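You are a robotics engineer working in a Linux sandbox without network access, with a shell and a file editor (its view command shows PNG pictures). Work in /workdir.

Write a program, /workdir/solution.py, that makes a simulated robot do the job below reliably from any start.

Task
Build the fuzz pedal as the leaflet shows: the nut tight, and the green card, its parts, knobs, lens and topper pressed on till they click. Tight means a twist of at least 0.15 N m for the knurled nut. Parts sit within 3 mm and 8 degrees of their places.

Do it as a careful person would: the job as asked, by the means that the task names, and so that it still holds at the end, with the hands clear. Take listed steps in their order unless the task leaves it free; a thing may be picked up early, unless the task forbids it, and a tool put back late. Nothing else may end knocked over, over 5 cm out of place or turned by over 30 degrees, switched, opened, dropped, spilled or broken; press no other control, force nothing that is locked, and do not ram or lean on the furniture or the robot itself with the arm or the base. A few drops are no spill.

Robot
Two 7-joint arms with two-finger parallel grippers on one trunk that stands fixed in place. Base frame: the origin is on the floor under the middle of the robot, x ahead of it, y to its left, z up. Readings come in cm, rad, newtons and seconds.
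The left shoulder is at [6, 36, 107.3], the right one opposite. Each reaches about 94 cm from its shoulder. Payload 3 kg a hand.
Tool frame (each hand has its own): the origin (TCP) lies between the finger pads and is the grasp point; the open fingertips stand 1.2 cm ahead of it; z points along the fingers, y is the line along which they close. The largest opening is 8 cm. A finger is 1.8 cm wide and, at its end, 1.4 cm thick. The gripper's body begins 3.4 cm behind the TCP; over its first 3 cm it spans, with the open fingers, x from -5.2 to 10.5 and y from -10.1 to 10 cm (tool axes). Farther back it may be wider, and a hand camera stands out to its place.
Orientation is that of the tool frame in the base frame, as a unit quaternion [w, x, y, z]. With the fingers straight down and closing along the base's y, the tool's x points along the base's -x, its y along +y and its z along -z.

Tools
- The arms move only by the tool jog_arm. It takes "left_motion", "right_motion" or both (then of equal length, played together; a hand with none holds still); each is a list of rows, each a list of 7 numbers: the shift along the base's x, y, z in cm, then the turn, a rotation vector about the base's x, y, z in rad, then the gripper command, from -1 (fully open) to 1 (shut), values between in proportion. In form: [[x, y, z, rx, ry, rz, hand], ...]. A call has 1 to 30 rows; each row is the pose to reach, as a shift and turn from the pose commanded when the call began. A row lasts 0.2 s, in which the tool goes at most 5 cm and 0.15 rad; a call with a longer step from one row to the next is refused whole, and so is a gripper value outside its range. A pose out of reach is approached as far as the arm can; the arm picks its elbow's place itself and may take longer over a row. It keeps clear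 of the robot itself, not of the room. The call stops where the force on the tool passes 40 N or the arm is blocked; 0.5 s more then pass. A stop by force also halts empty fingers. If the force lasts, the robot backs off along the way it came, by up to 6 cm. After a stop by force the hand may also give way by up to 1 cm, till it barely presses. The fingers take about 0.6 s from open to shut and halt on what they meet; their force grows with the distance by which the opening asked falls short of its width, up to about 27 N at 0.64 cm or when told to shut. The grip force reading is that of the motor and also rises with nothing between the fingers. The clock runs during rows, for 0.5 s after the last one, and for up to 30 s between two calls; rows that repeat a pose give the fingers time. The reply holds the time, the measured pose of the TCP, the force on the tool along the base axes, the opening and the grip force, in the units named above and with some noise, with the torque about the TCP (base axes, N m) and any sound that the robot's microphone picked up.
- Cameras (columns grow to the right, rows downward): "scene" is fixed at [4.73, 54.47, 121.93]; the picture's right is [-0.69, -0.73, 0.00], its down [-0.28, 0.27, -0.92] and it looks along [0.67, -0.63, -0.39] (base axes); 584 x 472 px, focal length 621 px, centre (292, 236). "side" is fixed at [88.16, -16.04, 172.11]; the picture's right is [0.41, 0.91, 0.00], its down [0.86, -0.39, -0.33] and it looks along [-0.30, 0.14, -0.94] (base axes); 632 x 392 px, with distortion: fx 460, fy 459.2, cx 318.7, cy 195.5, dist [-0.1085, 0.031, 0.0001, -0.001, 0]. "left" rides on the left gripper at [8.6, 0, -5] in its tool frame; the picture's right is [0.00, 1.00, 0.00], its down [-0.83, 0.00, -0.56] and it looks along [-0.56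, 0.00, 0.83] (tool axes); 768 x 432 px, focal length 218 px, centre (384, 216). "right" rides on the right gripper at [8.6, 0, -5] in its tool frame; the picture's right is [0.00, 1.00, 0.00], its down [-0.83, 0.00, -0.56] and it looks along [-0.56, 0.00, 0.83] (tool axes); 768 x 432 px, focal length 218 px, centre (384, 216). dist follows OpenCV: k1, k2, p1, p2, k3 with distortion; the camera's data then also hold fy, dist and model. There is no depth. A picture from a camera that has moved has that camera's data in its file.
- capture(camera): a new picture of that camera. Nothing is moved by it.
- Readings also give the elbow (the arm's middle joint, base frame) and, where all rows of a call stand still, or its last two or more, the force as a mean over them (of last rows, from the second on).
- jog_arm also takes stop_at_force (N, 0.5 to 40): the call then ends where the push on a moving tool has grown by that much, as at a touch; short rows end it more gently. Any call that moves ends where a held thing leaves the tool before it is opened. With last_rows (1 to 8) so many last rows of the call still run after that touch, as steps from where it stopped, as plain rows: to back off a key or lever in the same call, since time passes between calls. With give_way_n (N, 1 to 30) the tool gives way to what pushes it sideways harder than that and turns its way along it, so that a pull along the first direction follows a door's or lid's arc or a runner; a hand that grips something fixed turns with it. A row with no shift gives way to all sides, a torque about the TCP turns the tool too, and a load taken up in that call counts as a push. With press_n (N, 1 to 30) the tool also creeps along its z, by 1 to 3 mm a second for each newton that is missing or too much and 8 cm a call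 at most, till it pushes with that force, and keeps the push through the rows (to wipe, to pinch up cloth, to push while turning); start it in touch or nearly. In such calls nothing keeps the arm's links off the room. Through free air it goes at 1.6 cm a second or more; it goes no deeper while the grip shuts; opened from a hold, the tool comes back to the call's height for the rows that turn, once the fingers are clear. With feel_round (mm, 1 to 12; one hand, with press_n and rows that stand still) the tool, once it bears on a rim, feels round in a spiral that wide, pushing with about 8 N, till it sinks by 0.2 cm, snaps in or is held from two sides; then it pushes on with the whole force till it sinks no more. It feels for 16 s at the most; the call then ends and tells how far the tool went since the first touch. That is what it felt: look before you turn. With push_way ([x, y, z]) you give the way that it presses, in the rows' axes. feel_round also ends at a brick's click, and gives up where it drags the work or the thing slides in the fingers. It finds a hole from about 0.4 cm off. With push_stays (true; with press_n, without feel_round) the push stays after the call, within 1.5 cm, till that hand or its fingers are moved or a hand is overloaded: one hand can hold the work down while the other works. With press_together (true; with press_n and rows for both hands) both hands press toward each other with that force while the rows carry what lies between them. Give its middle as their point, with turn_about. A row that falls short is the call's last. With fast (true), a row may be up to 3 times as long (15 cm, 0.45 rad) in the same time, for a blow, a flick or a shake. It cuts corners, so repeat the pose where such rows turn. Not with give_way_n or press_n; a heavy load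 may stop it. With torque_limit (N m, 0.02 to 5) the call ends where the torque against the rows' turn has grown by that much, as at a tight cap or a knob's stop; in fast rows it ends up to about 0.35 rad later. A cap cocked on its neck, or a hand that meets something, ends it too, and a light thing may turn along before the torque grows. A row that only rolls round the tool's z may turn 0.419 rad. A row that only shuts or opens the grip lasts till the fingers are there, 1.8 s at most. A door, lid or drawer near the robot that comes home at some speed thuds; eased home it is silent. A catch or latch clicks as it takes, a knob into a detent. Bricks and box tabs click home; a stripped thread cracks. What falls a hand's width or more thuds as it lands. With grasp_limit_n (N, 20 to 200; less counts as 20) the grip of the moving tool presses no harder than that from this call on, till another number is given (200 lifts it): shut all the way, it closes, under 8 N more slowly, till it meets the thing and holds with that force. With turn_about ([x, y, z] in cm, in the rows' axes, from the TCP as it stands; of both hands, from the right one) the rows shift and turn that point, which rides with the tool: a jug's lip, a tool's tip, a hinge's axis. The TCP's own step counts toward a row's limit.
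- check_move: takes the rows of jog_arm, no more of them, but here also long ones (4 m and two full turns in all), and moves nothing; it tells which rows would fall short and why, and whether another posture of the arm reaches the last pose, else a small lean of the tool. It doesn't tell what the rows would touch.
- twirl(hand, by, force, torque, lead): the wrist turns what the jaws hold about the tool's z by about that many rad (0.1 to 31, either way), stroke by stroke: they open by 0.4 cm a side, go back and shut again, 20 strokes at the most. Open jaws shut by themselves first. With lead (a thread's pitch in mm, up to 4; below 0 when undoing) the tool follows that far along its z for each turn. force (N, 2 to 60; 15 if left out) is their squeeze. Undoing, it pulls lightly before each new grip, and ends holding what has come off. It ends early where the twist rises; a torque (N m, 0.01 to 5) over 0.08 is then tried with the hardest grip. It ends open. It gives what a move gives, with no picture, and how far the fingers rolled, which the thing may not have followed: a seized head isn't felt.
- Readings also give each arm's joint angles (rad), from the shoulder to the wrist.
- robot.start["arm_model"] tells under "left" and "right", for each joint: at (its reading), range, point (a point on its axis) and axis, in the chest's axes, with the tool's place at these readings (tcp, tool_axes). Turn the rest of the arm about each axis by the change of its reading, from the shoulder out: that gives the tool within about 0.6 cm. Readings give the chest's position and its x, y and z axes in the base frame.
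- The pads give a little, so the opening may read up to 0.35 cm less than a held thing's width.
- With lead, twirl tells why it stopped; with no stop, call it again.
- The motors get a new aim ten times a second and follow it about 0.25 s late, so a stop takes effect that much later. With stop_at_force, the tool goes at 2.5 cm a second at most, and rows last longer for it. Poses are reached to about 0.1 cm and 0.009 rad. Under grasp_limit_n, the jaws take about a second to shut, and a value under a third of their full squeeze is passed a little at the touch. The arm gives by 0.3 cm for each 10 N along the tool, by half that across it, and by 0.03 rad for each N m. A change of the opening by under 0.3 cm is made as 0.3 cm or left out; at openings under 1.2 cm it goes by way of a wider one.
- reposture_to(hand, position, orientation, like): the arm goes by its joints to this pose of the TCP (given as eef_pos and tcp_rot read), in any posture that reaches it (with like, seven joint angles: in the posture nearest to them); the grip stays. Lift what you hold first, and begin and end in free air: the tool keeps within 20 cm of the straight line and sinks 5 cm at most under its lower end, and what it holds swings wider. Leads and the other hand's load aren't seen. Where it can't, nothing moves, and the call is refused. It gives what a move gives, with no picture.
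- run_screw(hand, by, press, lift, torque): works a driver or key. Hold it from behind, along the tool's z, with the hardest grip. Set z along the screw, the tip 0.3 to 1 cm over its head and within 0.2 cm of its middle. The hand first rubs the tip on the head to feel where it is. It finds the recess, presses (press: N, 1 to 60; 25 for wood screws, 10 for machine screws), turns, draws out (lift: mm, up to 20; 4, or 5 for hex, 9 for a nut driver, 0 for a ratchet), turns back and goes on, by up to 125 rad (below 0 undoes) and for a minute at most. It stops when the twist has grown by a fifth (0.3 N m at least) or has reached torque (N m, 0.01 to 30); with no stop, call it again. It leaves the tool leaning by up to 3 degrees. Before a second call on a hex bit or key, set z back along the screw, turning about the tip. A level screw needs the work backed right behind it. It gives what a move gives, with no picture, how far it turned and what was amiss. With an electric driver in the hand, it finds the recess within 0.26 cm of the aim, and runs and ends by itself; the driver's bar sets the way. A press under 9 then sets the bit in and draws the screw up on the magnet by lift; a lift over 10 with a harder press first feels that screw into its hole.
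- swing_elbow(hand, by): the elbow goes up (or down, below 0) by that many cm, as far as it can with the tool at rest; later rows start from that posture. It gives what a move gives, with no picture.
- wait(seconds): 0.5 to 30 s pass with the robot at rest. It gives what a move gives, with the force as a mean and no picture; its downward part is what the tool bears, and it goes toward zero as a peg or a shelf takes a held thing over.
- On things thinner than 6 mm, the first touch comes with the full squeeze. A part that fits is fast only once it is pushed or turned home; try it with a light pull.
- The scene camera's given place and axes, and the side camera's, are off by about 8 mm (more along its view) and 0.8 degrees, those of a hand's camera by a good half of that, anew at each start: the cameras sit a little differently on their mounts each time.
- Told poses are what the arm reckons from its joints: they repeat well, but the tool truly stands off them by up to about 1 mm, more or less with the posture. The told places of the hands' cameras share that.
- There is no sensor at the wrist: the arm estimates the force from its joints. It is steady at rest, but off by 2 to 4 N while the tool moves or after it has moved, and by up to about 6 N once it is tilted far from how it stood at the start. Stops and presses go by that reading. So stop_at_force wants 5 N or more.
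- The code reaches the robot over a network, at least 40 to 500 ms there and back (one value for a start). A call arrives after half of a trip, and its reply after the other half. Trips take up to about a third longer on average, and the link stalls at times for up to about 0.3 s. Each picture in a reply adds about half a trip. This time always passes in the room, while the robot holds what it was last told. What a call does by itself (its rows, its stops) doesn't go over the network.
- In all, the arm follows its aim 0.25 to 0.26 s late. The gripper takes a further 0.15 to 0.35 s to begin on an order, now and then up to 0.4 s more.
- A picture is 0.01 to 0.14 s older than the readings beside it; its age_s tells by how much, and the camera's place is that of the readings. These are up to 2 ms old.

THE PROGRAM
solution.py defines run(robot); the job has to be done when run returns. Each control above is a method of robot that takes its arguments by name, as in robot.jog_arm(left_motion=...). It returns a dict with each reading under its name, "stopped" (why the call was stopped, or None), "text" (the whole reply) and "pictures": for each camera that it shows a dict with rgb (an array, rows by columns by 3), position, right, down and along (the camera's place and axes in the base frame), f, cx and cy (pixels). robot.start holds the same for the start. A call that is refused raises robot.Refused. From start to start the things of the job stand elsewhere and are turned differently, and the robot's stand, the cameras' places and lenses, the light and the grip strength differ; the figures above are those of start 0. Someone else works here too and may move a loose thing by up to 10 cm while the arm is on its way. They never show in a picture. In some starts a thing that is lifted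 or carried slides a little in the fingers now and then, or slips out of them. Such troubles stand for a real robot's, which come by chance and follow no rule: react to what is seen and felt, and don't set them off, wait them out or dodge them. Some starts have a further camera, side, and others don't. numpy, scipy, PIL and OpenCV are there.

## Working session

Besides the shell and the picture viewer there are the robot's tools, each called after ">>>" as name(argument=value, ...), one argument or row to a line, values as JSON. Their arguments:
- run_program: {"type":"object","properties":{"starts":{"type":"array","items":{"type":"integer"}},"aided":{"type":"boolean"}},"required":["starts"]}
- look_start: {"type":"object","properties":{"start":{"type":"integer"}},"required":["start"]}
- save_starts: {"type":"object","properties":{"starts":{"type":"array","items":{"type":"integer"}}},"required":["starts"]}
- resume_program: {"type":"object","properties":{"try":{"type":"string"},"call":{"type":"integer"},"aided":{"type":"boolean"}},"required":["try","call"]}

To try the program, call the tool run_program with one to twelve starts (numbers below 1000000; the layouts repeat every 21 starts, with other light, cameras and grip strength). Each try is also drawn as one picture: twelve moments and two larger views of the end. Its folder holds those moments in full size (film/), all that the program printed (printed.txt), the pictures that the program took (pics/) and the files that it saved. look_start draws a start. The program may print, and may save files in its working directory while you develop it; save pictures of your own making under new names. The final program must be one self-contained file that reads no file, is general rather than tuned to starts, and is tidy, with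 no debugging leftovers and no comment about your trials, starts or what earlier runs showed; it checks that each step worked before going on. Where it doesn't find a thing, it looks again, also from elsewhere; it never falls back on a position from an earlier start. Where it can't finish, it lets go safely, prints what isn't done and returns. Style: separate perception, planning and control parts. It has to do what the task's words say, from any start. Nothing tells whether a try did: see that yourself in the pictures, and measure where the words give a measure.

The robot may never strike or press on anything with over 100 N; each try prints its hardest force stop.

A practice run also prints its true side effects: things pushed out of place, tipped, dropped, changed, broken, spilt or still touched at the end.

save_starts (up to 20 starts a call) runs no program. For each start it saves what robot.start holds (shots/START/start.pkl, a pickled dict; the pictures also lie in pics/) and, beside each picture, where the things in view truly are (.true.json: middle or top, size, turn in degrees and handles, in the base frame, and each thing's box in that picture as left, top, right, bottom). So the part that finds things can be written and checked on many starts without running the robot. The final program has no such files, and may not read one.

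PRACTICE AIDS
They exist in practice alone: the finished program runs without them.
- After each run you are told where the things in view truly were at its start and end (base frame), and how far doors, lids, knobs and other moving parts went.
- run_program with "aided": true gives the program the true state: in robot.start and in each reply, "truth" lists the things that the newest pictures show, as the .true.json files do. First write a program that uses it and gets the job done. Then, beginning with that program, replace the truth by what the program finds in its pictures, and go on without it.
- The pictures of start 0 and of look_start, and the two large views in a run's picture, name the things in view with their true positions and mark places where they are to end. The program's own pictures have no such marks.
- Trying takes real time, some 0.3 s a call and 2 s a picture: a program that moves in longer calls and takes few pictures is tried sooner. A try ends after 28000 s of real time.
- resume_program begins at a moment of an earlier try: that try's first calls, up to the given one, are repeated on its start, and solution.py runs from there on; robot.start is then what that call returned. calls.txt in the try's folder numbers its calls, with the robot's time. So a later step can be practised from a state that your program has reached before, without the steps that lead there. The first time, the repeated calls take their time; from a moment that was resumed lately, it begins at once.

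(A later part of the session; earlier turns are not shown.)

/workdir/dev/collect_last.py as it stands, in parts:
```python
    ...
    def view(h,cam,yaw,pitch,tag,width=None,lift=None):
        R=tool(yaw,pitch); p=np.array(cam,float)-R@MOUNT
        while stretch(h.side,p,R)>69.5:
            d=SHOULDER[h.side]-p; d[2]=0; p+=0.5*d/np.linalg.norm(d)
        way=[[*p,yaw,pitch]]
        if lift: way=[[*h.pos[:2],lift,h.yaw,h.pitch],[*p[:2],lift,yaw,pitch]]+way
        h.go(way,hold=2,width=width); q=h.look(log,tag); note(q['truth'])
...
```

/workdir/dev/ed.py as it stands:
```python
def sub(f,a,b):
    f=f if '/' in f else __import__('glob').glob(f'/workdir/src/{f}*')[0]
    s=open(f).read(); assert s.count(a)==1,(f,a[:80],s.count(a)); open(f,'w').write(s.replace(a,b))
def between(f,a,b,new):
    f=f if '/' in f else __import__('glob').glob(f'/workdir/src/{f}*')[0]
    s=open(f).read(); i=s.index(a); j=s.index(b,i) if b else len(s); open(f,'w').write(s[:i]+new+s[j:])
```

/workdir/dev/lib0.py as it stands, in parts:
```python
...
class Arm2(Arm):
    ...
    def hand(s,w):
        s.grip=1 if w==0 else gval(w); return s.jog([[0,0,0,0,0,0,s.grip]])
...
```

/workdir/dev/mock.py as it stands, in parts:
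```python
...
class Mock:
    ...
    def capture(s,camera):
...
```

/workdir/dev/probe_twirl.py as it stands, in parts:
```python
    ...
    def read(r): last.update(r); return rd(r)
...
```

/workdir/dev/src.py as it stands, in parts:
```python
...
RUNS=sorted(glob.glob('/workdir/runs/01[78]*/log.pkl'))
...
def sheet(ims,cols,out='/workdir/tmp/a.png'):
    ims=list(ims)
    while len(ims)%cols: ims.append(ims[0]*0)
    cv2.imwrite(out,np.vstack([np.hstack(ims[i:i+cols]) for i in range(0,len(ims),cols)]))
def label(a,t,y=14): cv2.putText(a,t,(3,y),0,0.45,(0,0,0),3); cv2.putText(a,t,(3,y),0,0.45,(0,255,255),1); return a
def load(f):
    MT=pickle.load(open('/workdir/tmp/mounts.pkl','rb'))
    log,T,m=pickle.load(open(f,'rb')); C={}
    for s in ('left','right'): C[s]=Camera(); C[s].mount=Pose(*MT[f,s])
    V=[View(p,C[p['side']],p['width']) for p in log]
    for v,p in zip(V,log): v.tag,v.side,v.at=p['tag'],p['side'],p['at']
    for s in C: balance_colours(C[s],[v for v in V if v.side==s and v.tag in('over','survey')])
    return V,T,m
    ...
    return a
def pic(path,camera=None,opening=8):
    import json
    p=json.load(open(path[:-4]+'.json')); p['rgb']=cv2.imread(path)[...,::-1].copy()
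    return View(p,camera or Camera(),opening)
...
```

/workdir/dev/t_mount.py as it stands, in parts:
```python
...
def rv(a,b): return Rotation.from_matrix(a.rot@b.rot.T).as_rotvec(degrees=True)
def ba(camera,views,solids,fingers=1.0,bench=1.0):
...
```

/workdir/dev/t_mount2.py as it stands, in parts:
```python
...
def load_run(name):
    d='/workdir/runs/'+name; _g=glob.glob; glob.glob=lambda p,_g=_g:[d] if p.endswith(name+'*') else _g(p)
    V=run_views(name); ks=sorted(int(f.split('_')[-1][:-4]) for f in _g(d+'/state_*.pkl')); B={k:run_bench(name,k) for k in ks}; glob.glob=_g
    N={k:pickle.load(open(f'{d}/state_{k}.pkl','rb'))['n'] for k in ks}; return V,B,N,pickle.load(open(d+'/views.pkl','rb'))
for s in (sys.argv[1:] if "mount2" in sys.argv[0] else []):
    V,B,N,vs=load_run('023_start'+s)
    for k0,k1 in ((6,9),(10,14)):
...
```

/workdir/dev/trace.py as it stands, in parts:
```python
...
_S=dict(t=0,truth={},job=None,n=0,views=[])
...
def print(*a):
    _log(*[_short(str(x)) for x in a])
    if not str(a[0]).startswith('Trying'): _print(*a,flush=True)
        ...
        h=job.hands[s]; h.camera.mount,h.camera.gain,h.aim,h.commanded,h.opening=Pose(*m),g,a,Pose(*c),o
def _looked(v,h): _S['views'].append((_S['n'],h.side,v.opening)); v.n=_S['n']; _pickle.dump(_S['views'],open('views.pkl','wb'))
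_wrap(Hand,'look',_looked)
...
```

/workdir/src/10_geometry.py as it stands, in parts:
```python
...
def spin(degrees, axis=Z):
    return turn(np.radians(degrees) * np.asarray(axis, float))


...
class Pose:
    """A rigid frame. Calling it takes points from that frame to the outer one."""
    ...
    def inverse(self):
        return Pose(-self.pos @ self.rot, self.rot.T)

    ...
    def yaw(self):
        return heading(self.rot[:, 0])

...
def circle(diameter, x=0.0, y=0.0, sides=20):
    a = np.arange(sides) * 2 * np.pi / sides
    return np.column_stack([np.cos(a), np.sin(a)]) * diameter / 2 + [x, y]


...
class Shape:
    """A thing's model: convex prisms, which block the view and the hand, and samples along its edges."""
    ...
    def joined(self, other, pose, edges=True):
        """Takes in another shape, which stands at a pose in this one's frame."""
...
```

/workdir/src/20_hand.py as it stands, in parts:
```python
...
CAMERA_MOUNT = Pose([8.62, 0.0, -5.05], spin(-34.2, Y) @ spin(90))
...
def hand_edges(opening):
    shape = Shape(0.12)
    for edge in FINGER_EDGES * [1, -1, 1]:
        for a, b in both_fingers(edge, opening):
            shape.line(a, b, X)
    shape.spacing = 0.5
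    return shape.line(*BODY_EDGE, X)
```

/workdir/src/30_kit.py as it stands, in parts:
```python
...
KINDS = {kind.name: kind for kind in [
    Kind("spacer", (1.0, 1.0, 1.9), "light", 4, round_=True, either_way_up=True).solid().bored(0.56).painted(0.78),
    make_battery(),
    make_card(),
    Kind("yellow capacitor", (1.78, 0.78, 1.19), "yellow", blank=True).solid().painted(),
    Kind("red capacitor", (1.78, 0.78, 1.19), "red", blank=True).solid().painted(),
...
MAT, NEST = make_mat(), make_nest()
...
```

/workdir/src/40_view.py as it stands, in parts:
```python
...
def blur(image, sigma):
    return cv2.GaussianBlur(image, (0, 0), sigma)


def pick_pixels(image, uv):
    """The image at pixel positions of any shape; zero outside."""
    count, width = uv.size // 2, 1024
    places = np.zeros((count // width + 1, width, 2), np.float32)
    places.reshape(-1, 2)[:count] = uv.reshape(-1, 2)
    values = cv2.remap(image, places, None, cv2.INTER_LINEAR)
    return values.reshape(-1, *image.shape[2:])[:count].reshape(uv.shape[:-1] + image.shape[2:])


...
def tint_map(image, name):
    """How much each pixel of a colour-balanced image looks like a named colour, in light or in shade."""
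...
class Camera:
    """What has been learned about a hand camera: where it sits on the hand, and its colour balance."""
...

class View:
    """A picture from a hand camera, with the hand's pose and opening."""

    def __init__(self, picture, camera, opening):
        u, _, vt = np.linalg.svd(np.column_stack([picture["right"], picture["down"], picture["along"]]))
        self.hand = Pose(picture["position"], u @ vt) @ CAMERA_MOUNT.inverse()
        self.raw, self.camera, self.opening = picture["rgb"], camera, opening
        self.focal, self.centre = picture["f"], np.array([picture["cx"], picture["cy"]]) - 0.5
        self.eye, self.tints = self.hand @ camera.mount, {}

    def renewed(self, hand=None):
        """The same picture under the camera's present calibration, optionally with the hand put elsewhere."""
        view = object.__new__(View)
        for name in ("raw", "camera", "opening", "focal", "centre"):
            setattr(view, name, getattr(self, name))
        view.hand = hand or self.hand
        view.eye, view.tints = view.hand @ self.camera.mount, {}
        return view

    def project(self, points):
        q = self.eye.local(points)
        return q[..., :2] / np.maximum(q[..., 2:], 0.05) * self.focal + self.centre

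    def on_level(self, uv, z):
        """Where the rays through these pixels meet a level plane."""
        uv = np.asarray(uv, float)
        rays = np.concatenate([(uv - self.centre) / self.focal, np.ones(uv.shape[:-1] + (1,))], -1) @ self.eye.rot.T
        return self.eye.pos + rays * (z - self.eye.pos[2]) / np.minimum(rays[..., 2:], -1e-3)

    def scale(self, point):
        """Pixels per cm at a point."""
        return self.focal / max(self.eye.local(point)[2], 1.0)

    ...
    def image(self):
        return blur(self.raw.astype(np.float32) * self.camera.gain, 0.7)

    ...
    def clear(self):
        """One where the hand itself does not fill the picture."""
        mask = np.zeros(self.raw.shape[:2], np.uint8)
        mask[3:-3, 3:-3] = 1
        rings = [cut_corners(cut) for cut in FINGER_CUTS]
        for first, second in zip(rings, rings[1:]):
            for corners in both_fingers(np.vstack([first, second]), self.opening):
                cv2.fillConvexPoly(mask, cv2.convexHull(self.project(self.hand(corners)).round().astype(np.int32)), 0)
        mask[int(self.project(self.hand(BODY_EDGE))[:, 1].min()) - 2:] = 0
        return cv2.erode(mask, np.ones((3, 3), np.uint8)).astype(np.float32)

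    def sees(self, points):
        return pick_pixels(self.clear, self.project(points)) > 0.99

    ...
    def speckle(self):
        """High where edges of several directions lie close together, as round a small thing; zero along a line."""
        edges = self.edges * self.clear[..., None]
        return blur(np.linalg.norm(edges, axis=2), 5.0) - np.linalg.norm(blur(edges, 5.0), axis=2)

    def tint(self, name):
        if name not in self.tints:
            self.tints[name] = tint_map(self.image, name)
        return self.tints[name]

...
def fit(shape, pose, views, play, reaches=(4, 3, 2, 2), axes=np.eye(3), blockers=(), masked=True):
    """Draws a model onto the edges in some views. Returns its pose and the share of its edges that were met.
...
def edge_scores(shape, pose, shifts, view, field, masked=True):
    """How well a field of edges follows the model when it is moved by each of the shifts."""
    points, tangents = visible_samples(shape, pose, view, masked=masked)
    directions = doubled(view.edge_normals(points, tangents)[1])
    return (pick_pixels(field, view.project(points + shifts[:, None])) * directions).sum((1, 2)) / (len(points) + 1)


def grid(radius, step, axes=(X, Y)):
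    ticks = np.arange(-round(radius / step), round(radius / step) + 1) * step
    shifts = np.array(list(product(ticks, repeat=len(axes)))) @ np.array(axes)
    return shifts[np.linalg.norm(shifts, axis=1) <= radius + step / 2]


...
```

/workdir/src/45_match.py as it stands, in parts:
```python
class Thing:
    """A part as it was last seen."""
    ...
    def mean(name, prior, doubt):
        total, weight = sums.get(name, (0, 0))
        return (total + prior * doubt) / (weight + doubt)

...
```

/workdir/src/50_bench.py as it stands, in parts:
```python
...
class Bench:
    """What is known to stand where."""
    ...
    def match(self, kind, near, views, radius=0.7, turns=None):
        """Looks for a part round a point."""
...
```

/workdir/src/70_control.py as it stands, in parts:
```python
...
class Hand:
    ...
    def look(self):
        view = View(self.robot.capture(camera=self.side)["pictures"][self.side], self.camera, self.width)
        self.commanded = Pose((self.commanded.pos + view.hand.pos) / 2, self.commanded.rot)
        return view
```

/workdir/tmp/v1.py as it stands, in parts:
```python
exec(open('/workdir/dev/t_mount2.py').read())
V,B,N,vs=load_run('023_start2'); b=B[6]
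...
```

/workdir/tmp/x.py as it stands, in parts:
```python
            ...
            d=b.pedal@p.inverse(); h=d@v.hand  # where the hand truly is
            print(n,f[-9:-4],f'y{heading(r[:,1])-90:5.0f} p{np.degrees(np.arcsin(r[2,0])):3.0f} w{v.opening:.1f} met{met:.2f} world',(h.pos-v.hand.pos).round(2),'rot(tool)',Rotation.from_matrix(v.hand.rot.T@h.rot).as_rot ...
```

View /workdir/tmp/a.png

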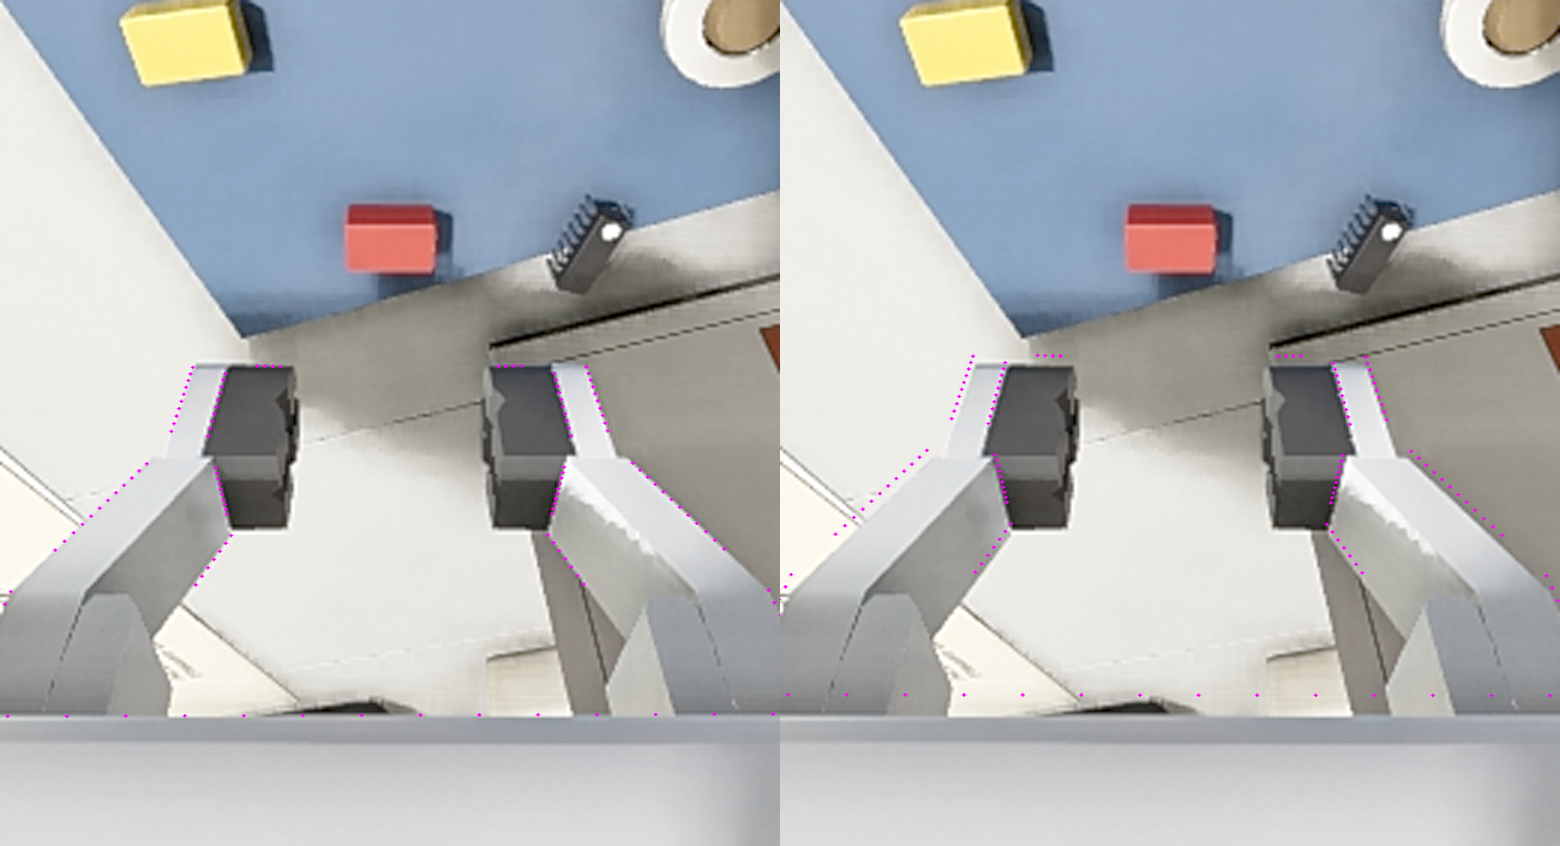

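```bash
cd /workdir && cat > tmp/v2.py <<'EOF'
exec(open('/workdir/dev/t_mount2.py').read())
for s in sys.argv[1:]:
    V,B,N,vs=load_run('023_start'+s)
    for side,k0,k1 in (('left',0,5),('right',6,9)):
        if k0 not in B: continue
        b=B[k0]
        ns=[n for n,sd,_ in vs if sd==side and N[k0]<n<=N.get(k1,1e9)]
        near=[V[n] for n in ns if np.linalg.norm(V[n].eye.pos-b.pedal.pos)<19 and V[n].sees(b.pedal.pos[None]+Z)[0]][:12]
        if len(near)<4: continue
        shape = Shape().joined(NEST, Pose())
        for thing in b.fitted: shape.joined(thing.kind.shape, thing.pose, edges=thing.kind.radius > 5)
        cam=near[0].camera; m0=cam.mount
        vv=[V[n].renewed(Pose()) for n,sd,_ in vs if sd==side and n<N[0]]
        F=lambda v:hand_edges(round(v.opening,2))
        p0,met0=fit(F,Pose(),vv,(.001,)*6,(2,),masked=False)
        P,met=ba(cam,near,[(MAT,b.mat),(shape,b.pedal)],fingers=0); m1=cam.mount
        vv=[v.renewed() for v in vv]
        shifts = grid(.5, 0.08, (X, Y, Z)); sc=sum(edge_scores(F(v), Pose(), shifts, v, blur(v.edges, 1.0), masked=False) for v in vv[::2])
        p,met=fit(F,Pose(shifts[sc.argmax()]),vv,(.3,.3,.3,.01,.01,.01),(4,3,2,2),masked=False)
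        q,met2=fit(F,p,vv,(.3,.3,.3,.5,.5,.5),(3,2,2),masked=False)
        print(s,side,f'survey met {met0:.2f}','dmount',(m1.pos-m0.pos).round(2),'delta',p.pos.round(2),f'{met:.2f}','| 6dof',q.pos.round(2),rv(q,Pose()).round(2),f'{met2:.2f}','mount',(m1.pos-CAMERA_MOUNT.pos).round(2),flush=True)
        for v in list(V): V.pop(v)
EOF
python3 tmp/v2.py 0 2 5 6 8 9 11 12 13
```

```text
0 left survey met 0.70 dmount [-0.03  0.04  0.11] delta [-0.03  0.02  0.11] 0.69 | 6dof [-0.04  0.02  0.11] [ 0.09 -0.32  0.11] 0.70 mount [0.1  0.27 0.41]
0 right survey met 0.76 dmount [-0.01  0.    0.04] delta [-0.02  0.01  0.04] 0.77 | 6dof [-0.02  0.01  0.03] [ 0.01 -0.18 -0.08] 0.78 mount [ 0.25  0.08 -0.05]
2 left survey met 0.83 dmount [-0.01  0.02  0.02] delta [-0.02 -0.    0.02] 0.83 | 6dof [-0.02  0.    0.03] [0.01 0.12 0.06] 0.84 mount [ 0.38 -0.23 -0.61]
2 right survey met 0.82 dmount [-0.12  0.01 -0.12] delta [-0.1   0.01 -0.11] 0.81 | 6dof [-0.1   0.01 -0.11] [ 0.11  0.08 -0.06] 0.83 mount [-0.4  -0.02 -0.66]
5 left survey met 0.87 dmount [-0.01 -0.01  0.06] delta [-0.02 -0.02  0.06] 0.88 | 6dof [-0.02 -0.02  0.06] [-0.09  0.03 -0.11] 0.89 mount [-0.32 -0.17 -0.13]
5 right survey met 0.76 dmount [ 0.02  0.04 -0.06] delta [ 0.02  0.01 -0.11] 0.85 | 6dof [ 0.02  0.01 -0.11] [ 0.11 -0.18  0.08] 0.86 mount [ 0.22 -0.18 -0.35]
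6 left survey met 0.88 dmount [-0.    0.    0.06] delta [-0.01  0.    0.06] 0.88 | 6dof [-0.01  0.    0.06] [-0.04  0.08  0.02] 0.88 mount [ 0.44  0.68 -0.53]
8 left survey met 0.84 dmount [-0.01  0.02  0.06] delta [-0.01  0.    0.06] 0.84 | 6dof [-0.01  0.    0.06] [-0.   -0.15 -0.09] 0.84 mount [ 0.19 -0.44  0.01]
8 right survey met 0.67 dmount [-0.    0.03 -0.04] delta [ 0.01  0.01 -0.03] 0.68 | 6dof [ 0.01  0.01 -0.03] [ 0.11 -0.12 -0.04] 0.69 mount [0.25 0.23 0.23]
9 left survey met 0.89 dmount [-0.01  0.    0.07] delta [-0.02  0.01  0.07] 0.89 | 6dof [-0.02  0.01  0.07] [ 0.04  0.13 -0.02] 0.89 mount [ 0.17 -0.2  -0.42]
9 right survey met 0.69 dmount [-0.01  0.01  0.02] delta [-0.02  0.02  0.02] 0.67 | 6dof [-0.02  0.02  0.02] [0.18 0.09 0.02] 0.69 mount [-0.19 -0.11  0.77]
11 left survey met 0.84 dmount [ 0.   -0.    0.07] delta [-0.01 -0.    0.05] 0.84 | 6dof [-0.01  0.    0.05] [ 0.08 -0.03  0.08] 0.84 mount [ 0.39 -0.25 -0.13]
11 right survey met 0.78 dmount [ 0.1   0.03 -0.22] delta [ 0.12  0.02 -0.25] 0.84 | 6dof [ 0.12  0.02 -0.24] [ 0.08  0.16 -0.11] 0.86 mount [ 1.02 -0.22 -1.01]
12 left survey met 0.86 dmount [ 0.   -0.    0.06] delta [-0.    0.01  0.05] 0.86 | 6dof [-0.    0.01  0.05] [ 0.03 -0.15 -0.01] 0.87 mount [-0.39 -0.16  0.09]
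12 right survey met 0.70 dmount [0.   0.02 0.  ] delta [ 0.    0.   -0.02] 0.69 | 6dof [ 0.    0.01 -0.02] [0.16 0.12 0.11] 0.70 mount [ 0.33 -0.13  0.61]
13 left survey met 0.75 dmount [-0.02 -0.01  0.07] delta [-0.02 -0.01  0.07] 0.75 | 6dof [-0.02 -0.    0.07] [0.04 0.02 0.08] 0.75 mount [-0.42  0.04  0.75]
13 right survey met 0.66 dmount [-0.04 -0.    0.06] delta [-0.03  0.01  0.  ] 0.67 | 6dof [-0.03  0.01  0.  ] [ 0.11 -0.15 -0.11] 0.69 mount [0.05 0.24 0.2 ]
```

```bash
cd /workdir && for s in 11 2; do echo == $s; grep -E 'FIT|load|let go|snap' runs/023_start$s/trace.txt | sed -E 's/^\[[0-9]+\] +//; s/c[0-9.]+ d[0-9.]+ p[0-9.]+ //; s/ y-?[0-9]+ t[0-9]+$//; s/ r\[[^]]*\]//' | cut -c1-125 | sed -n '13,48p'; done
```

```text
== 11
FIT l w4.62 (1.79,30.00,1.92)y-16p0 > (-0.10,0.00,2.22)y-90p0  TRUE d[0.0, 0.1, 0.0]
load d[-0.05, -0.0, -0.11] s0.46 w4.79  TRUE d[0.0, 0.0, 0.0]
let go (-0.11,0.03,0.21)
FIT l w5.00 (0.01,19.19,1.73)y-0p0 > (0.00,0.00,3.07)y-0p0  TRUE d[0.0, 0.0, 1.8]
load d[0.08, 0.0, -0.03] s0.22 w4.95  TRUE d[-0.0, 0.0, 1.8]
let go (0.02,0.02,2.30)
jog 20 (-0.90,-0.00,3.91) F [0.0, 1.0, 4.0] w1.98 snap touch   
let go (-5.84,-19.38,-0.23)
let go (-1.42,-8.91,0.11)
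FIT l w1.78 (-1.65,-9.21,1.52)y-134p0 > (0.32,-2.08,4.02)y-90p0  TRUE d[0.0, 0.1, -0.0]
load d[-0.13, -0.0, -0.01] s0.78 w1.73  TRUE d[0.1, 0.1, -0.0]
let go (0.34,-1.71,2.45)
jog 20 (0.39,-1.79,4.79) F [0.0, 1.0, 2.0] w0.0 snap touch   
let go (-5.85,-20.90,0.07)
FIT r w0.78 (-6.05,-21.07,1.51)y-6p0 > (-2.29,-1.73,4.02)y-0p0  TRUE d[0.0, 0.0, 0.0]
load d[-0.05, -0.0, -0.01] s0.05 w0.72  TRUE d[0.1, -0.0, 0.1]
let go (-2.25,-1.55,2.57)
jog 20 (-2.13,-1.81,4.81) F [-1.0, -1.0, 1.0] w0.0 snap touch   
FIT r w1.98 (1.52,-25.40,1.44)y-103p0 > (-1.00,2.29,4.02)y90p0  TRUE d[0.0, -0.0, -0.0]
load d[-0.09, -0.03, -0.08] s0.21 w1.89  TRUE d[0.1, -0.1, 0.3]
let go (-0.99,1.55,2.43)
jog 20 (-0.97,1.56,4.46) F [-0.0, 0.0, 1.0] w0.0 snap touch   
FIT r w5.80 (0.06,10.78,2.16)y0p0 > (0.00,0.00,2.60)y0p0  TRUE d[0.0, -0.0, 0.1]
load d[-0.0, 0.01, 0.02] s0.62 w5.78  TRUE d[-0.1, 0.0, 0.2]
let go (-0.11,-0.05,0.33)
FIT r w2.44 (5.80,-21.44,1.81)y45p0 > (-4.20,0.00,5.32)y45p0  TRUE d[0.1, -0.1, 0.1]
load d[-0.03, 0.0, 0.0] s0.47 w2.23  TRUE d[-0.0, -0.0, 0.2]
let go (-4.24,0.01,4.17)
FIT r w2.57 (8.05,-31.09,1.32)y30p0 > (-4.20,-0.00,6.32)y30p0  TRUE d[0.1, -0.1, 0.1]
load d[-0.06, 0.01, -0.09] s0.87 w2.5  TRUE d[-0.0, -0.0, 0.3]
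let go (-4.25,-0.05,4.75)
FIT r w1.84 (-0.06,-14.95,1.32)y107p0 > (4.60,-1.40,5.70)y105p0  TRUE d[0.1, -0.0, 0.1]
load d[-0.13, 0.0, -0.12] s0.40 w1.78  TRUE d[0.1, -0.0, 0.3]
let go (4.68,-1.42,4.12)
jog 20 (4.69,-1.42,6.86) F [-1.0, -1.0, 0.0] w0.0 snap touch   
let go (4.63,-16.28,0.09)
== 2
FIT l w4.62 (7.99,32.34,2.05)y-147p10 > (-0.10,-0.43,2.35)y-90p10  TRUE d[0.1, -0.1, 0.1]
load d[-0.18, -0.03, 0.13] s0.64 w4.76  TRUE d[-0.0, 0.0, 0.0]
let go (-0.06,-0.02,0.26)
FIT l w5.00 (0.02,19.21,1.45)y0p0 > (0.00,0.00,2.83)y0p0  TRUE d[0.0, -0.0, 1.8]
load d[0.07, 0.0, -0.03] s0.24 w4.91  TRUE d[-0.0, -0.0, 1.9]
let go (0.01,-0.04,2.32)
jog 20 (-0.93,-0.05,3.87) F [-4.0, 4.0, 18.0] w2.0 snap None   
let go (0.06,-11.93,-0.10)
let go (-1.52,-16.43,0.12)
FIT r w1.78 (-1.52,-16.69,1.52)y99p0 > (0.32,-2.08,4.02)y90p0  TRUE d[0.1, 0.1, 0.0]
load d[-0.1, -0.0, -0.02] s0.84 w1.72  TRUE d[0.0, 0.1, 0.1]
let go (0.34,-1.66,2.48)
jog 20 (0.38,-1.72,4.80) F [1.0, -1.0, 1.0] w0.0 snap touch   
let go (-1.44,-14.81,-0.16)
let go (-1.47,-17.77,0.10)
FIT r w0.78 (-1.77,-17.67,1.52)y17p0 > (-2.29,-1.73,4.02)y-0p0  TRUE d[0.1, -0.1, 0.0]
load d[-0.06, -0.0, -0.06] s0.10 w0.7  TRUE d[0.1, 0.0, 0.2]
let go (-1.96,-1.76,2.50)
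jog 20 (-2.25,-1.70,4.82) F [2.0, -1.0, 3.0] w0.0 snap touch   
let go (0.01,-13.34,-0.04)
FIT l w1.98 (-0.61,-13.82,1.52)y53p0 > (-1.00,2.29,4.02)y-90p0  TRUE d[0.1, -0.1, -0.0]
load d[0.01, 0.0, 0.03] s-0.74 w1.9  TRUE d[-0.0, -0.2, 0.1]
let go (-0.99,1.58,2.45)
jog 20 (-0.96,1.47,4.44) F [-0.0, 0.0, 2.0] w0.0 snap touch   
FIT l w5.80 (-0.00,10.81,2.32)y0p0 > (0.00,0.00,2.60)y0p0  TRUE d[-0.0, -0.0, -0.1]
load d[0.01, 0.01, -0.02] s0.55 w5.77  TRUE d[-0.0, -0.0, -0.0]
let go (0.02,-0.01,0.29)
FIT r w2.44 (5.73,-21.49,1.92)y-45p0 > (-4.20,0.00,5.32)y0p0  TRUE d[-0.0, 0.0, -0.0]
load d[-0.01, -0.02, -0.03] s0.34 w2.21  TRUE d[0.1, 0.0, 0.2]
let go (-3.99,-0.08,4.19)
FIT r w2.60 (-1.99,-26.38,1.32)y45p0 > (-4.20,0.00,6.25)y45p0  TRUE d[0.1, 0.1, 0.1]
load d[-0.11, 0.0, -0.12] s0.84 w2.5  TRUE d[0.2, 0.2, 0.2]
let go (-4.22,0.02,4.81)
FIT r w1.84 (6.12,-15.19,1.32)y-20p0 > (4.86,-1.55,5.64)y-30p0  TRUE d[0.0, 0.1, 0.0]
load d[-0.02, 0.0, 0.06] s0.34 w1.77  TRUE d[-0.0, -0.1, 0.2]
let go (4.75,-1.55,4.26)
```

```bash
cd /workdir && python3 - <<'EOF'
import json,glob,numpy as np
for s in (11,2,9):
    for side in ('left','right'):
        A=[json.load(open(f)) for f in sorted(glob.glob(f'runs/023_start{s}/pics/*_{side}.json'))[1:]]
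        a=np.array([x.get('age_s',np.nan) for x in A]); print(s,side,len(a),np.round(np.percentile(a,[0,25,50,75,100]),3),A[0]['f'],A[0]['cx'],A[0]['cy'])
print(A[3].keys())
EOF
grep -E 'feel|jog [789] ' runs/023_start11/trace.txt | cut -c1-140 | head -20
```

```text
11 left 42 [0.02  0.026 0.034 0.043 0.052] 218.1 384.0 216.0
11 right 69 [0.015 0.021 0.03  0.039 0.048] 218.1 384.0 216.0
2 left 53 [0.023 0.031 0.037 0.045 0.054] 218.1 384.0 216.0
2 right 100 [0.022 0.03  0.038 0.046 0.055] 218.1 384.0 216.0
9 left 40 [0.024 0.031 0.043 0.051 0.055] 218.1 384.0 216.0
9 right 70 [0.022 0.031 0.038 0.048 0.055] 218.1 384.0 216.0
dict_keys(['position', 'right', 'down', 'along', 'f', 'cx', 'cy', 'age_s'])
[58]     jog 7 (5.54,-2.04,1.77) F [-2.0, 0.0, 0.0] w0.89  touch   
[83]     jog 7 (5.64,2.04,2.01) F [1.0, -0.0, 3.0] w0.94  touch   
[108]     jog 7 (-5.57,-1.98,2.51) F [1.0, -0.0, 2.0] w0.87  touch   
[133]     jog 7 (-5.57,2.03,1.99) F [-0.0, 1.0, 4.0] w0.9  touch   
[157]     jog 7 (-0.11,0.03,2.13) F [-0.0, -0.0, 2.0] w4.79  touch   
[180]     jog 7 (0.02,0.02,3.07) F [1.0, -1.0, 1.0] w4.95  touch   
[242]     jog 7 (0.33,-2.06,3.97) F [0.0, 1.0, 3.0] w1.73  touch   
[287]     jog 7 (-2.36,-1.68,4.18) F [-4.0, 0.0, -0.0] w0.72  touch   
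[288]     jog feel (-2.45,-1.54,4.09) F [-0.0, -0.0, 0.0] w0.72  sank/held [' [-0.1, 0.14, -0.08]']  
[318]     jog 7 (-0.99,2.29,3.95) F [0.0, 0.0, -1.0] w1.89  touch   
[348]     jog 7 (0.03,0.09,2.98) F [1.0, -0.0, -2.0] w5.78  touch   
[349]     jog feel (-0.11,-0.05,2.63) F [-0.0, 4.0, 5.0] w5.78  None [' [-0.11, -0.16, 0.0]']  
[371]     jog 7 (-4.24,0.00,5.19) F [1.0, -1.0, -0.0] w2.23  touch   
[397]     jog 7 (-4.24,-0.05,6.17) F [0.0, 0.0, -0.0] w2.5  touch   
[522]     jog 7 (4.66,1.76,5.59) F [-0.0, 0.0, -0.0] w1.83  touch   
[550]     jog 7 (1.95,-0.02,5.59) F [1.0, -0.0, -0.0] w1.8  touch   
[579]     jog 7 (-4.17,0.02,6.89) F [-1.0, 1.0, 0.0] w2.08  touch   
```

```bash
cd /workdir && cat > tmp/v3.py <<'EOF'
exec(open('/workdir/dev/src.py').read())
for s in list(range(14))+[21,32]:
    d=pickle.load(open(f'/workdir/shots/{s}/start.pkl','rb')); out=[]
    for side in ('left','right'):
        p=d['pictures'][side]; w,x,y,z=d[side+'_tcp_rot']; H=Pose(d[side+'_eef_pos'],Rotation.from_quat([x,y,z,w]).as_matrix())
        C=H.inverse()@Pose(p['position'],np.column_stack([p['right'],p['down'],p['along']]))
        out.append(f"{(C.pos-CAMERA_MOUNT.pos).round(2)} {Rotation.from_matrix(C.rot@CAMERA_MOUNT.rot.T).as_rotvec(degrees=True).round(2)} f{p['f']}")
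    print(s,*out)
EOF
python3 tmp/v3.py
```

```text
0 [-0.04 -0.04 -0.04] [-0.03 -0.07  0.09] f218.1 [-0.06 -0.04  0.03] [-0.06 -0.02  0.01] f218.1
1 [ 0.01  0.   -0.01] [-0.01 -0.04  0.03] f218.1 [ 0.04 -0.06  0.03] [-0.06 -0.04  0.07] f218.1
2 [-0.01  0.04 -0.02] [0.06 0.03 0.  ] f218.1 [0.08 0.02 0.05] [0.06 0.04 0.04] f218.1
3 [ 0.01 -0.   -0.04] [-0.02 -0.01  0.03] f218.1 [ 0.02 -0.05  0.05] [ 0.03 -0.07 -0.01] f218.1
4 [-0.    0.03 -0.03] [-0.02 -0.09  0.03] f218.1 [ 0.04 -0.01  0.03] [-0.07 -0.05 -0.03] f218.1
5 [-0.04  0.02 -0.06] [ 0.02  0.   -0.09] f218.1 [-0.01  0.06  0.01] [ 0.01 -0.04 -0.01] f218.1
6 [-0.04 -0.02 -0.05] [ 0.04 -0.04  0.08] f218.1 [-0.08 -0.01  0.01] [ 0.05  0.02 -0.02] f218.1
7 [ 0.04  0.03 -0.02] [-0.02 -0.09 -0.03] f218.1 [ 0.05 -0.03  0.02] [-0.03 -0.11  0.08] f218.1
8 [-0.   -0.05 -0.05] [0.03 0.05 0.06] f218.1 [-0.02 -0.02  0.03] [-0.01  0.1   0.1 ] f218.1
9 [ 0.02  0.04 -0.02] [ 0.02 -0.11  0.01] f218.1 [0.06 0.04 0.02] [-0.02 -0.08 -0.1 ] f218.1
10 [-0.01  0.01 -0.05] [ 0.01  0.05 -0.09] f218.1 [0.05 0.08 0.01] [0.03 0.01 0.01] f218.1
11 [-0.   -0.03 -0.04] [-0.08 -0.08 -0.  ] f218.1 [-0.11 -0.03  0.18] [-0.1  -0.07 -0.05] f218.1
12 [-0.03  0.01 -0.04] [-0.06  0.02 -0.07] f218.1 [-0.    0.03  0.04] [-0.07  0.03  0.06] f218.1
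13 [ 0.01  0.04 -0.05] [-0.03 -0.07 -0.04] f218.1 [0.05 0.01 0.04] [-0.   -0.07 -0.09] f218.1
21 [-0.03  0.   -0.03] [-0.05 -0.07  0.07] f218.1 [-0.04  0.02  0.03] [-0.09 -0.07  0.02] f218.1
32 [ 0.04  0.02 -0.04] [ 0.06 -0.08  0.  ] f218.1 [0.05 0.   0.02] [ 0.07 -0.07  0.  ] f218.1
```

```bash
cd /workdir && cat > tmp/v4.py <<'EOF'
exec(open('/workdir/dev/src.py').read())
for f in RUNS[:7]:
    log,T,m=pickle.load(open(f,'rb')); s=int(f.split('start')[1].split('/')[0])
    try: d=pickle.load(open(f'/workdir/shots/{s}/start.pkl','rb'))
    except Exception: d=None
    for side in ('left','right'):
        D=[]
        for p in log:
            if p['side']!=side: continue
            r=p['at_rot']; R=np.array(r) if np.size(r)==9 else Rotation.from_quat([*r[1:],r[0]]).as_matrix()
            C=Pose(p['at'],R).inverse()@Pose(p['position'],np.column_stack([p['right'],p['down'],p['along']]))
            D.append([*(C.pos-CAMERA_MOUNT.pos),*Rotation.from_matrix(C.rot@CAMERA_MOUNT.rot.T).as_rotvec(degrees=True)])
        e=''
        if d:
            p=d['pictures'][side]; w,x,y,z=d[side+'_tcp_rot']; H=Pose(d[side+'_eef_pos'],Rotation.from_quat([x,y,z,w]).as_matrix())
            C=H.inverse()@Pose(p['position'],np.column_stack([p['right'],p['down'],p['along']])); e=(C.pos-CAMERA_MOUNT.pos).round(2)
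        print(s,side,len(D),np.mean(D,0).round(2),np.std(D,0).round(2),e)
EOF
python3 tmp/v4.py
```

```text
10 left 21 [-0.    0.03 -0.05  0.03 -0.   -0.02] [0.03 0.03 0.03 0.06 0.07 0.04] [-0.01  0.01 -0.05]
10 right 29 [ 0.    0.04  0.02  0.02  0.02 -0.01] [0.03 0.03 0.01 0.07 0.04 0.06] [0.05 0.08 0.01]
8 left 21 [ 0.03 -0.02 -0.03  0.   -0.    0.06] [0.03 0.03 0.02 0.06 0.05 0.03] [-0.   -0.05 -0.05]
8 right 29 [-0.01 -0.03  0.02  0.02  0.02  0.06] [0.03 0.03 0.02 0.07 0.07 0.05] [-0.02 -0.02  0.03]
42 left 21 [-0.    0.02 -0.05  0.11  0.02 -0.08] [0.02 0.02 0.02 0.08 0.07 0.04] 
42 right 31 [ 0.01  0.04  0.03  0.1   0.03 -0.07] [0.03 0.02 0.02 0.08 0.06 0.05] 
43 left 21 [-0.07  0.    0.04  0.05 -0.05  0.04] [0.02 0.02 0.02 0.05 0.05 0.04] 
43 right 31 [-0.02  0.03  0.01  0.04 -0.05  0.07] [0.02 0.03 0.02 0.05 0.07 0.05] 
44 left 21 [-0.   -0.02 -0.04  0.04  0.    0.01] [0.02 0.02 0.02 0.06 0.05 0.03] 
44 right 31 [-0.03 -0.02  0.01  0.01  0.01 -0.  ] [0.03 0.03 0.02 0.06 0.04 0.04] 
47 left 21 [-0.01 -0.01 -0.04 -0.01  0.01 -0.01] [0.01 0.02 0.02 0.05 0.06 0.04] 
47 right 31 [-0.02  0.    0.01 -0.01 -0.01  0.02] [0.02 0.03 0.02 0.04 0.04 0.05] 
48 left 23 [ 0.03  0.04 -0.05 -0.01 -0.01 -0.03] [0.03 0.04 0.02 0.04 0.04 0.05] 
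48 right 29 [ 0.04  0.02  0.03 -0.01 -0.01 -0.03] [0.03 0.03 0.02 0.05 0.04 0.04] 
```

```bash
cd /workdir
python3 - <<'EOF'
import re,glob
for f in sorted(glob.glob('/workdir/runs/02[23]_start*/trace.txt')):
    L=open(f).read().split('\n'); on=False
    for i,l in enumerate(L):
        if '=====' in l: on='knob' in l
        if on and ' FIT ' in l:
            see=[x for x in L[:i] if ' see ' in x][-1]
            g=lambda p,x:(re.search(p,x) or [0,'?'])[1]
            nxt=[]
            for x in L[i+1:i+12]:
                if ' FIT ' in x or ' MAT ' in x or '=====' in x: break
                nxt.append(x)
            ld=next((x for x in nxt if 'load' in x),''); s2=next((x for x in nxt if ' see ' in x),'')
            if not ld: continue
            print(f.split('/')[3][:13].ljust(12),'seen',g(r'yaw(-?\d+)',see),'true',g(r'TRUE d\S+ \S+ \S+ y(-?\d+)',l),'pick',g(r'\)y(-?\d+p-?\d+) >',l),'put',g(r'> \S+\)y(-?\d+)p',l),'| held meas',g(r' r\[\S+ \S+ (\S+)\]',ld),'true',g(r'TRUE d\S+ \S+ \S+ y(-?\d+)',ld),'w',g(r' w(\S+)',ld),'| seat seen',g(r'yaw(-?\d+)',s2),'true',g(r'TRUE d\S+ \S+ \S+ y(-?\d+)',s2),'feel' if any('feel' in x for x in nxt) else '')
EOF
```

```text
022_start1   seen -30 true -31 pick 1p0 put 30 | held meas -1.4 true -2 w 1.81 | seat seen 2 true 0 
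022_start1   seen 141 true 143 pick 50p0 put -90 | held meas 0.5 true 4 w 1.81 | seat seen 1 true 4 
022_start1   seen 119 true 118 pick 103p0 put -15 | held meas 0.2 true 0 w 1.74 | seat seen 0 true -1 
022_start3   seen 113 true 113 pick 66p0 put -45 | held meas 1.2 true 3 w 1.85 | seat seen 1 true 3 
022_start3   seen 174 true 175 pick -96p0 put 90 | held meas 1.0 true 0 w 1.85 | seat seen 1 true 1 
022_start3   seen -53 true -52 pick -36p0 put 15 | held meas -1.0 true 0 w 1.81 | seat seen 1 true 0 
023_start10  seen 12 true 13 pick 118p0 put 105 | held meas 0.1 true 0 w 1.8 | seat seen 1 true 0 
023_start10  seen 142 true 143 pick 51p0 put -90 | held meas 0.1 true 2 w 1.8 | seat seen -1 true 2 
023_start11  seen 1 true 0 pick 107p0 put 105 | held meas 0.2 true -1 w 1.78 | seat seen -1 true -1 
023_start11  seen -167 true -169 pick -77p0 put 90 | held meas 1.0 true -3 w 1.83 | seat seen -2 true -3 
023_start11  seen 29 true 28 pick 43p0 put 14 | held meas -0.3 true -1 w 1.8 | seat seen 0 true 0 
023_start12  seen -4 true 0 pick -49p0 put -45 | held meas 1.0 true 5 w 1.82 | seat seen 4 true 5 
023_start12  seen 171 true 171 pick -130p0 put 60 | held meas 0.4 true 0 w 1.78 | seat seen 1 true 0 
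023_start12  seen -21 true -25 pick -7p0 put 15 | held meas -0.0 true -4 w 1.76 | seat seen -1 true -4 
023_start13  seen 155 true 156 pick 108p0 put -45 | held meas 1.7 true 3 w 1.83 | seat seen 0 true 3 
023_start13  seen -4 true -8 pick 57p0 put 60 | held meas -1.7 true -5 w 1.8 | seat seen 0 true -5 
023_start13  seen 44 true 45 pick 44p0 put -0 | held meas 0.7 true 1 w 1.83 | seat seen 0 true 1 
023_start2   seen 0 true 0 pick -20p0 put -30 | held meas -0.6 true -11 w 1.77 | seat seen -1 true -12 feel
023_start2   seen 74 true 70 pick 119p0 put 45 | held meas -1.3 true -4 w 1.72 | seat seen 0 true -4 
023_start2   seen 0 true -1 pick -16p0 put -15 | held meas 1.1 true 0 w 1.79 | seat seen -0 true 0 
023_start5   seen 145 true 147 pick 98p0 put -46 | held meas 0.9 true 3 w 1.83 | seat seen 2 true 3 feel
023_start5   seen -152 true -150 pick -32p0 put 120 | held meas 0.6 true 2 w 1.78 | seat seen 2 true 3 
023_start5   seen -153 true -152 pick 11p0 put 165 | held meas -0.2 true 1 w 1.81 | seat seen 3 true 1 feel
023_start8   seen -0 true 0 pick 106p0 put 105 | held meas 0.1 true 0 w 1.8 | seat seen 1 true 0 
023_start9   seen -91 true -89 pick 15p0 put 105 | held meas 0.4 true 1 w 1.79 | seat seen -0 true 1 feel
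023_start9   seen 1 true 0 pick 62p0 put 60 | held meas 1.0 true -1 w 1.79 | seat seen -1 true -1 
023_start9   seen 88 true 88 pick 71p0 put -15 | held meas -0.1 true 1 w 1.77 | seat seen 2 true 1 
```

```bash
cd /workdir && python3 - <<'EOF'
exec(open('dev/ed.py').read())
between('40','class View:','    def project','''class View:
    """A picture from a hand camera, with the hand's pose and opening."""

    def __init__(self, picture, camera, hand, opening):
        self.picture, self.camera, self.hand, self.opening = picture, camera, hand, opening
        self.raw, self.focal, self.centre = picture["rgb"], picture["f"], np.array([picture["cx"], picture["cy"]]) - 0.5
        self.eye, self.tints = hand @ camera.mount, {}

    def renewed(self, hand=None):
        """The same picture under the camera's present calibration, optionally with the hand put elsewhere."""
        return View(self.picture, self.camera, hand or self.hand, self.opening)

''')
between('40','    def on_level','    def scale','')
sub('40','''    return values.reshape(-1, *image.shape[2:])[:count].reshape(uv.shape[:-1] + image.shape[2:])''',
'''    values = values.reshape(-1, *image.shape[2:])[:count].reshape(uv.shape[:-1] + image.shape[2:])
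    return values / np.float32(255) if image.dtype == np.uint8 else values''')
sub('40','"""The image at pixel positions of any shape; zero outside."""','"""The image at pixel positions of any shape; zero outside. Bytes count from nought to one."""')
sub('40','''        """One where the hand itself does not fill the picture."""''','''        """Full where the hand itself does not fill the picture."""''')
sub('40','mask[3:-3, 3:-3] = 1','mask[3:-3, 3:-3] = 255')
sub('40','return cv2.erode(mask, np.ones((3, 3), np.uint8)).astype(np.float32)','return cv2.erode(mask, np.ones((3, 3), np.uint8))')
sub('40','edges = self.edges * self.clear[..., None]','edges = self.edges * (self.clear[..., None] > 0)')
sub('40','self.tints[name] = tint_map(self.image, name)','self.tints[name] = (255 * tint_map(self.image, name)).round().astype(np.uint8)')
sub('70','''        view = View(self.robot.capture(camera=self.side)["pictures"][self.side], self.camera, self.width)
        self.commanded = Pose((self.commanded.pos + view.hand.pos) / 2, self.commanded.rot)
        return view''','''        return View(self.robot.capture(camera=self.side)["pictures"][self.side], self.camera, self.measured, self.width)''')
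# dev tools
sub('dev/src.py',"V=[View(p,C[p['side']],p['width']) for p in log]","V=[View(p,C[p['side']],told(p)@CAMERA_MOUNT.inverse(),p['width']) for p in log]")
sub('dev/src.py',"def load(f):","""def told(p):
    u,_,vt=np.linalg.svd(np.column_stack([p['right'],p['down'],p['along']])); return Pose(p['position'],u@vt)
def load(f):""")
between('dev/src.py','def pic(',None,'''def pic(path,camera=None,opening=8,hand=None,mount=None):
    import json
    p=json.load(open(path[:-4]+'.json')); p['rgb']=cv2.imread(path)[...,::-1].copy()
    return View(p,camera or Camera(),Pose(*hand) if hand else told(p)@(mount or CAMERA_MOUNT).inverse(),opening)
def run_views(run):
    """call number -> View, of a traced run"""
    run='/workdir/runs/'+run
    vs=pickle.load(open(run+'/views.pkl','rb')); d=pickle.load(open(run+'/state_0.pkl','rb')); C={}; M={}
    for s,(m,g,*_) in d['hands'].items(): C[s]=Camera(); C[s].mount=Pose(*m); C[s].gain=g
    if len(vs[0])==3:
        st=pickle.load(open('/workdir/shots/%s/start.pkl'%run.split('start')[1],'rb'))
        for s in C:
            w,x,y,z=st[s+'_tcp_rot']; M[s]=Pose((Pose(st[s+'_eef_pos'],Rotation.from_quat([x,y,z,w]).as_matrix()).inverse()@told(st['pictures'][s])).pos,CAMERA_MOUNT.rot)
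    fs=sorted([f for f in glob.glob(run+'/pics/*.png') if f.endswith(('left.png','right.png')) and not f.split('/')[-1].startswith('000')],key=lambda f:int(f.split('/')[-1].split('_')[0]))
    class L(dict):
        def __missing__(s,n):
            i=[v[0] for v in vs].index(n); v=vs[i]; s[n]=pic(fs[i],C[v[1]],v[2],v[3] if len(v)>3 else None,M.get(v[1])); s[n].n=n; s[n].side=v[1]; s[n].truth=v[4] if len(v)>4 else None; return s[n]
    V=L(); V.list=[v[0] for v in vs]; V.files=fs; V.run=run; return V
def run_bench(run,k):
    d=pickle.load(open(f'/workdir/runs/{run}/state_{k}.pkl','rb')); b=Bench(Pose(*d['mat'])); b.pedal=Pose(*d['pedal']); b.n=d['n']
    b.loose,b.fitted=([Thing(KINDS[n],Pose(*p),s) for n,p,s in d[k]] for k in('loose','fitted')); return b
def bench_at(run,n):
    bs=[run_bench(run,int(f.split('_')[-1][:-4])) for f in glob.glob(f'/workdir/runs/{run}/state_*.pkl')]
    return max((b for b in bs if b.n<=n),key=lambda b:b.n)
''')
sub('dev/trace.py',"_S['views'].append((_S['n'],h.side,v.opening))","_S['views'].append((_S['n'],h.side,v.opening,(v.hand.pos,v.hand.rot),_S['truth']))")
EOF
grep -n "clear" src/*.py | grep -v '"""' | cut -c1-150
cat > dev/knobset.py <<'EOF'
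exec(open('/workdir/dev/src.py').read())
import re
def knob_cases():
    """(run, view numbers, bench, pose in the base frame with the true yaw, tag)"""
    for f in sorted(glob.glob('/workdir/runs/02[23]_start*/trace.txt')):
        run=f.split('/')[3]; L=open(f).read().split('\n')
        try: V=run_views(run)
        except Exception: continue
        for l in L:
            m=re.match(r'\[(\d+)\]  see knob \((\S+),(\S+),(\S+)\) yaw(-?\d+) t(\d+) s(\S+) v(\d) +TRUE d\[.*\] y(-?\d+) t0',l)
            if not m or int(m[6])>8: continue
            n=int(m[1]); b=bench_at(run,n); i=V.list.index(n); pos=b.pedal([float(m[k]) for k in(2,3,4)])
            seat=float(m[4])>3; ns=V.list[i-int(m[8])+1:i+1]
            for k in ns: yield run,V,k,Pose(pos,spin(int(m[9]))),'seat' if seat else 'look'
            if not seat and i+1<len(V.list) and any(x.startswith(f'[{V.list[i+1]}]  ') and (' FIT' in x or ' MAT' in x) for x in L): yield run,V,V.list[i+1],Pose(pos,spin(int(m[9]))),'hover'
            V.clear()
EOF
cat > tmp/v5.py <<'EOF'
exec(open('/workdir/dev/knobset.py').read())
K=KINDS['knob']; ims=[]
for j,(run,V,n,pose,tag) in enumerate(knob_cases()):
    if j%5: continue
    v=V[n]; p,_=fit(K.shape,pose,[v],(.2,.2,.02,0,0,0))
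    t=np.linspace(-1.2,1.2,170); P=p(np.stack(np.broadcast_arrays(t[None,:],-t[:,None],K.half),-1))
    a=cv2.remap(v.raw,*v.project(P).astype(np.float32).transpose(2,0,1),cv2.INTER_CUBIC)[...,::-1]; a=np.ascontiguousarray((255*(a/255.)**.7).astype(np.uint8))
    for x in (0,.15,.85): cv2.circle(a,(int(85+x*70.4),85),1,(0,0,255),-1)
    ims.append(label(a,f'{run[4:]} {tag}'))
    if len(ims)==24: break
sheet(ims,8)
EOF
python3 tmp/v5.py
```

```text
src/40_view.py:76:    def clear(self):
src/40_view.py:88:        return pick_pixels(self.clear, self.project(points)) > 0.99
src/40_view.py:106:        edges = self.edges * (self.clear[..., None] > 0)
src/40_view.py:249:    pixels = np.vstack([view.raw[view.clear > 0][::23] for view in views]).astype(np.float32)
src/50_bench.py:6:        trust = pick_pixels(view.clear, uv) * (15 / np.linalg.norm(points - view.eye.pos, axis=-1)) ** 3
src/80_job.py:160:                thing.failures.clear()
```

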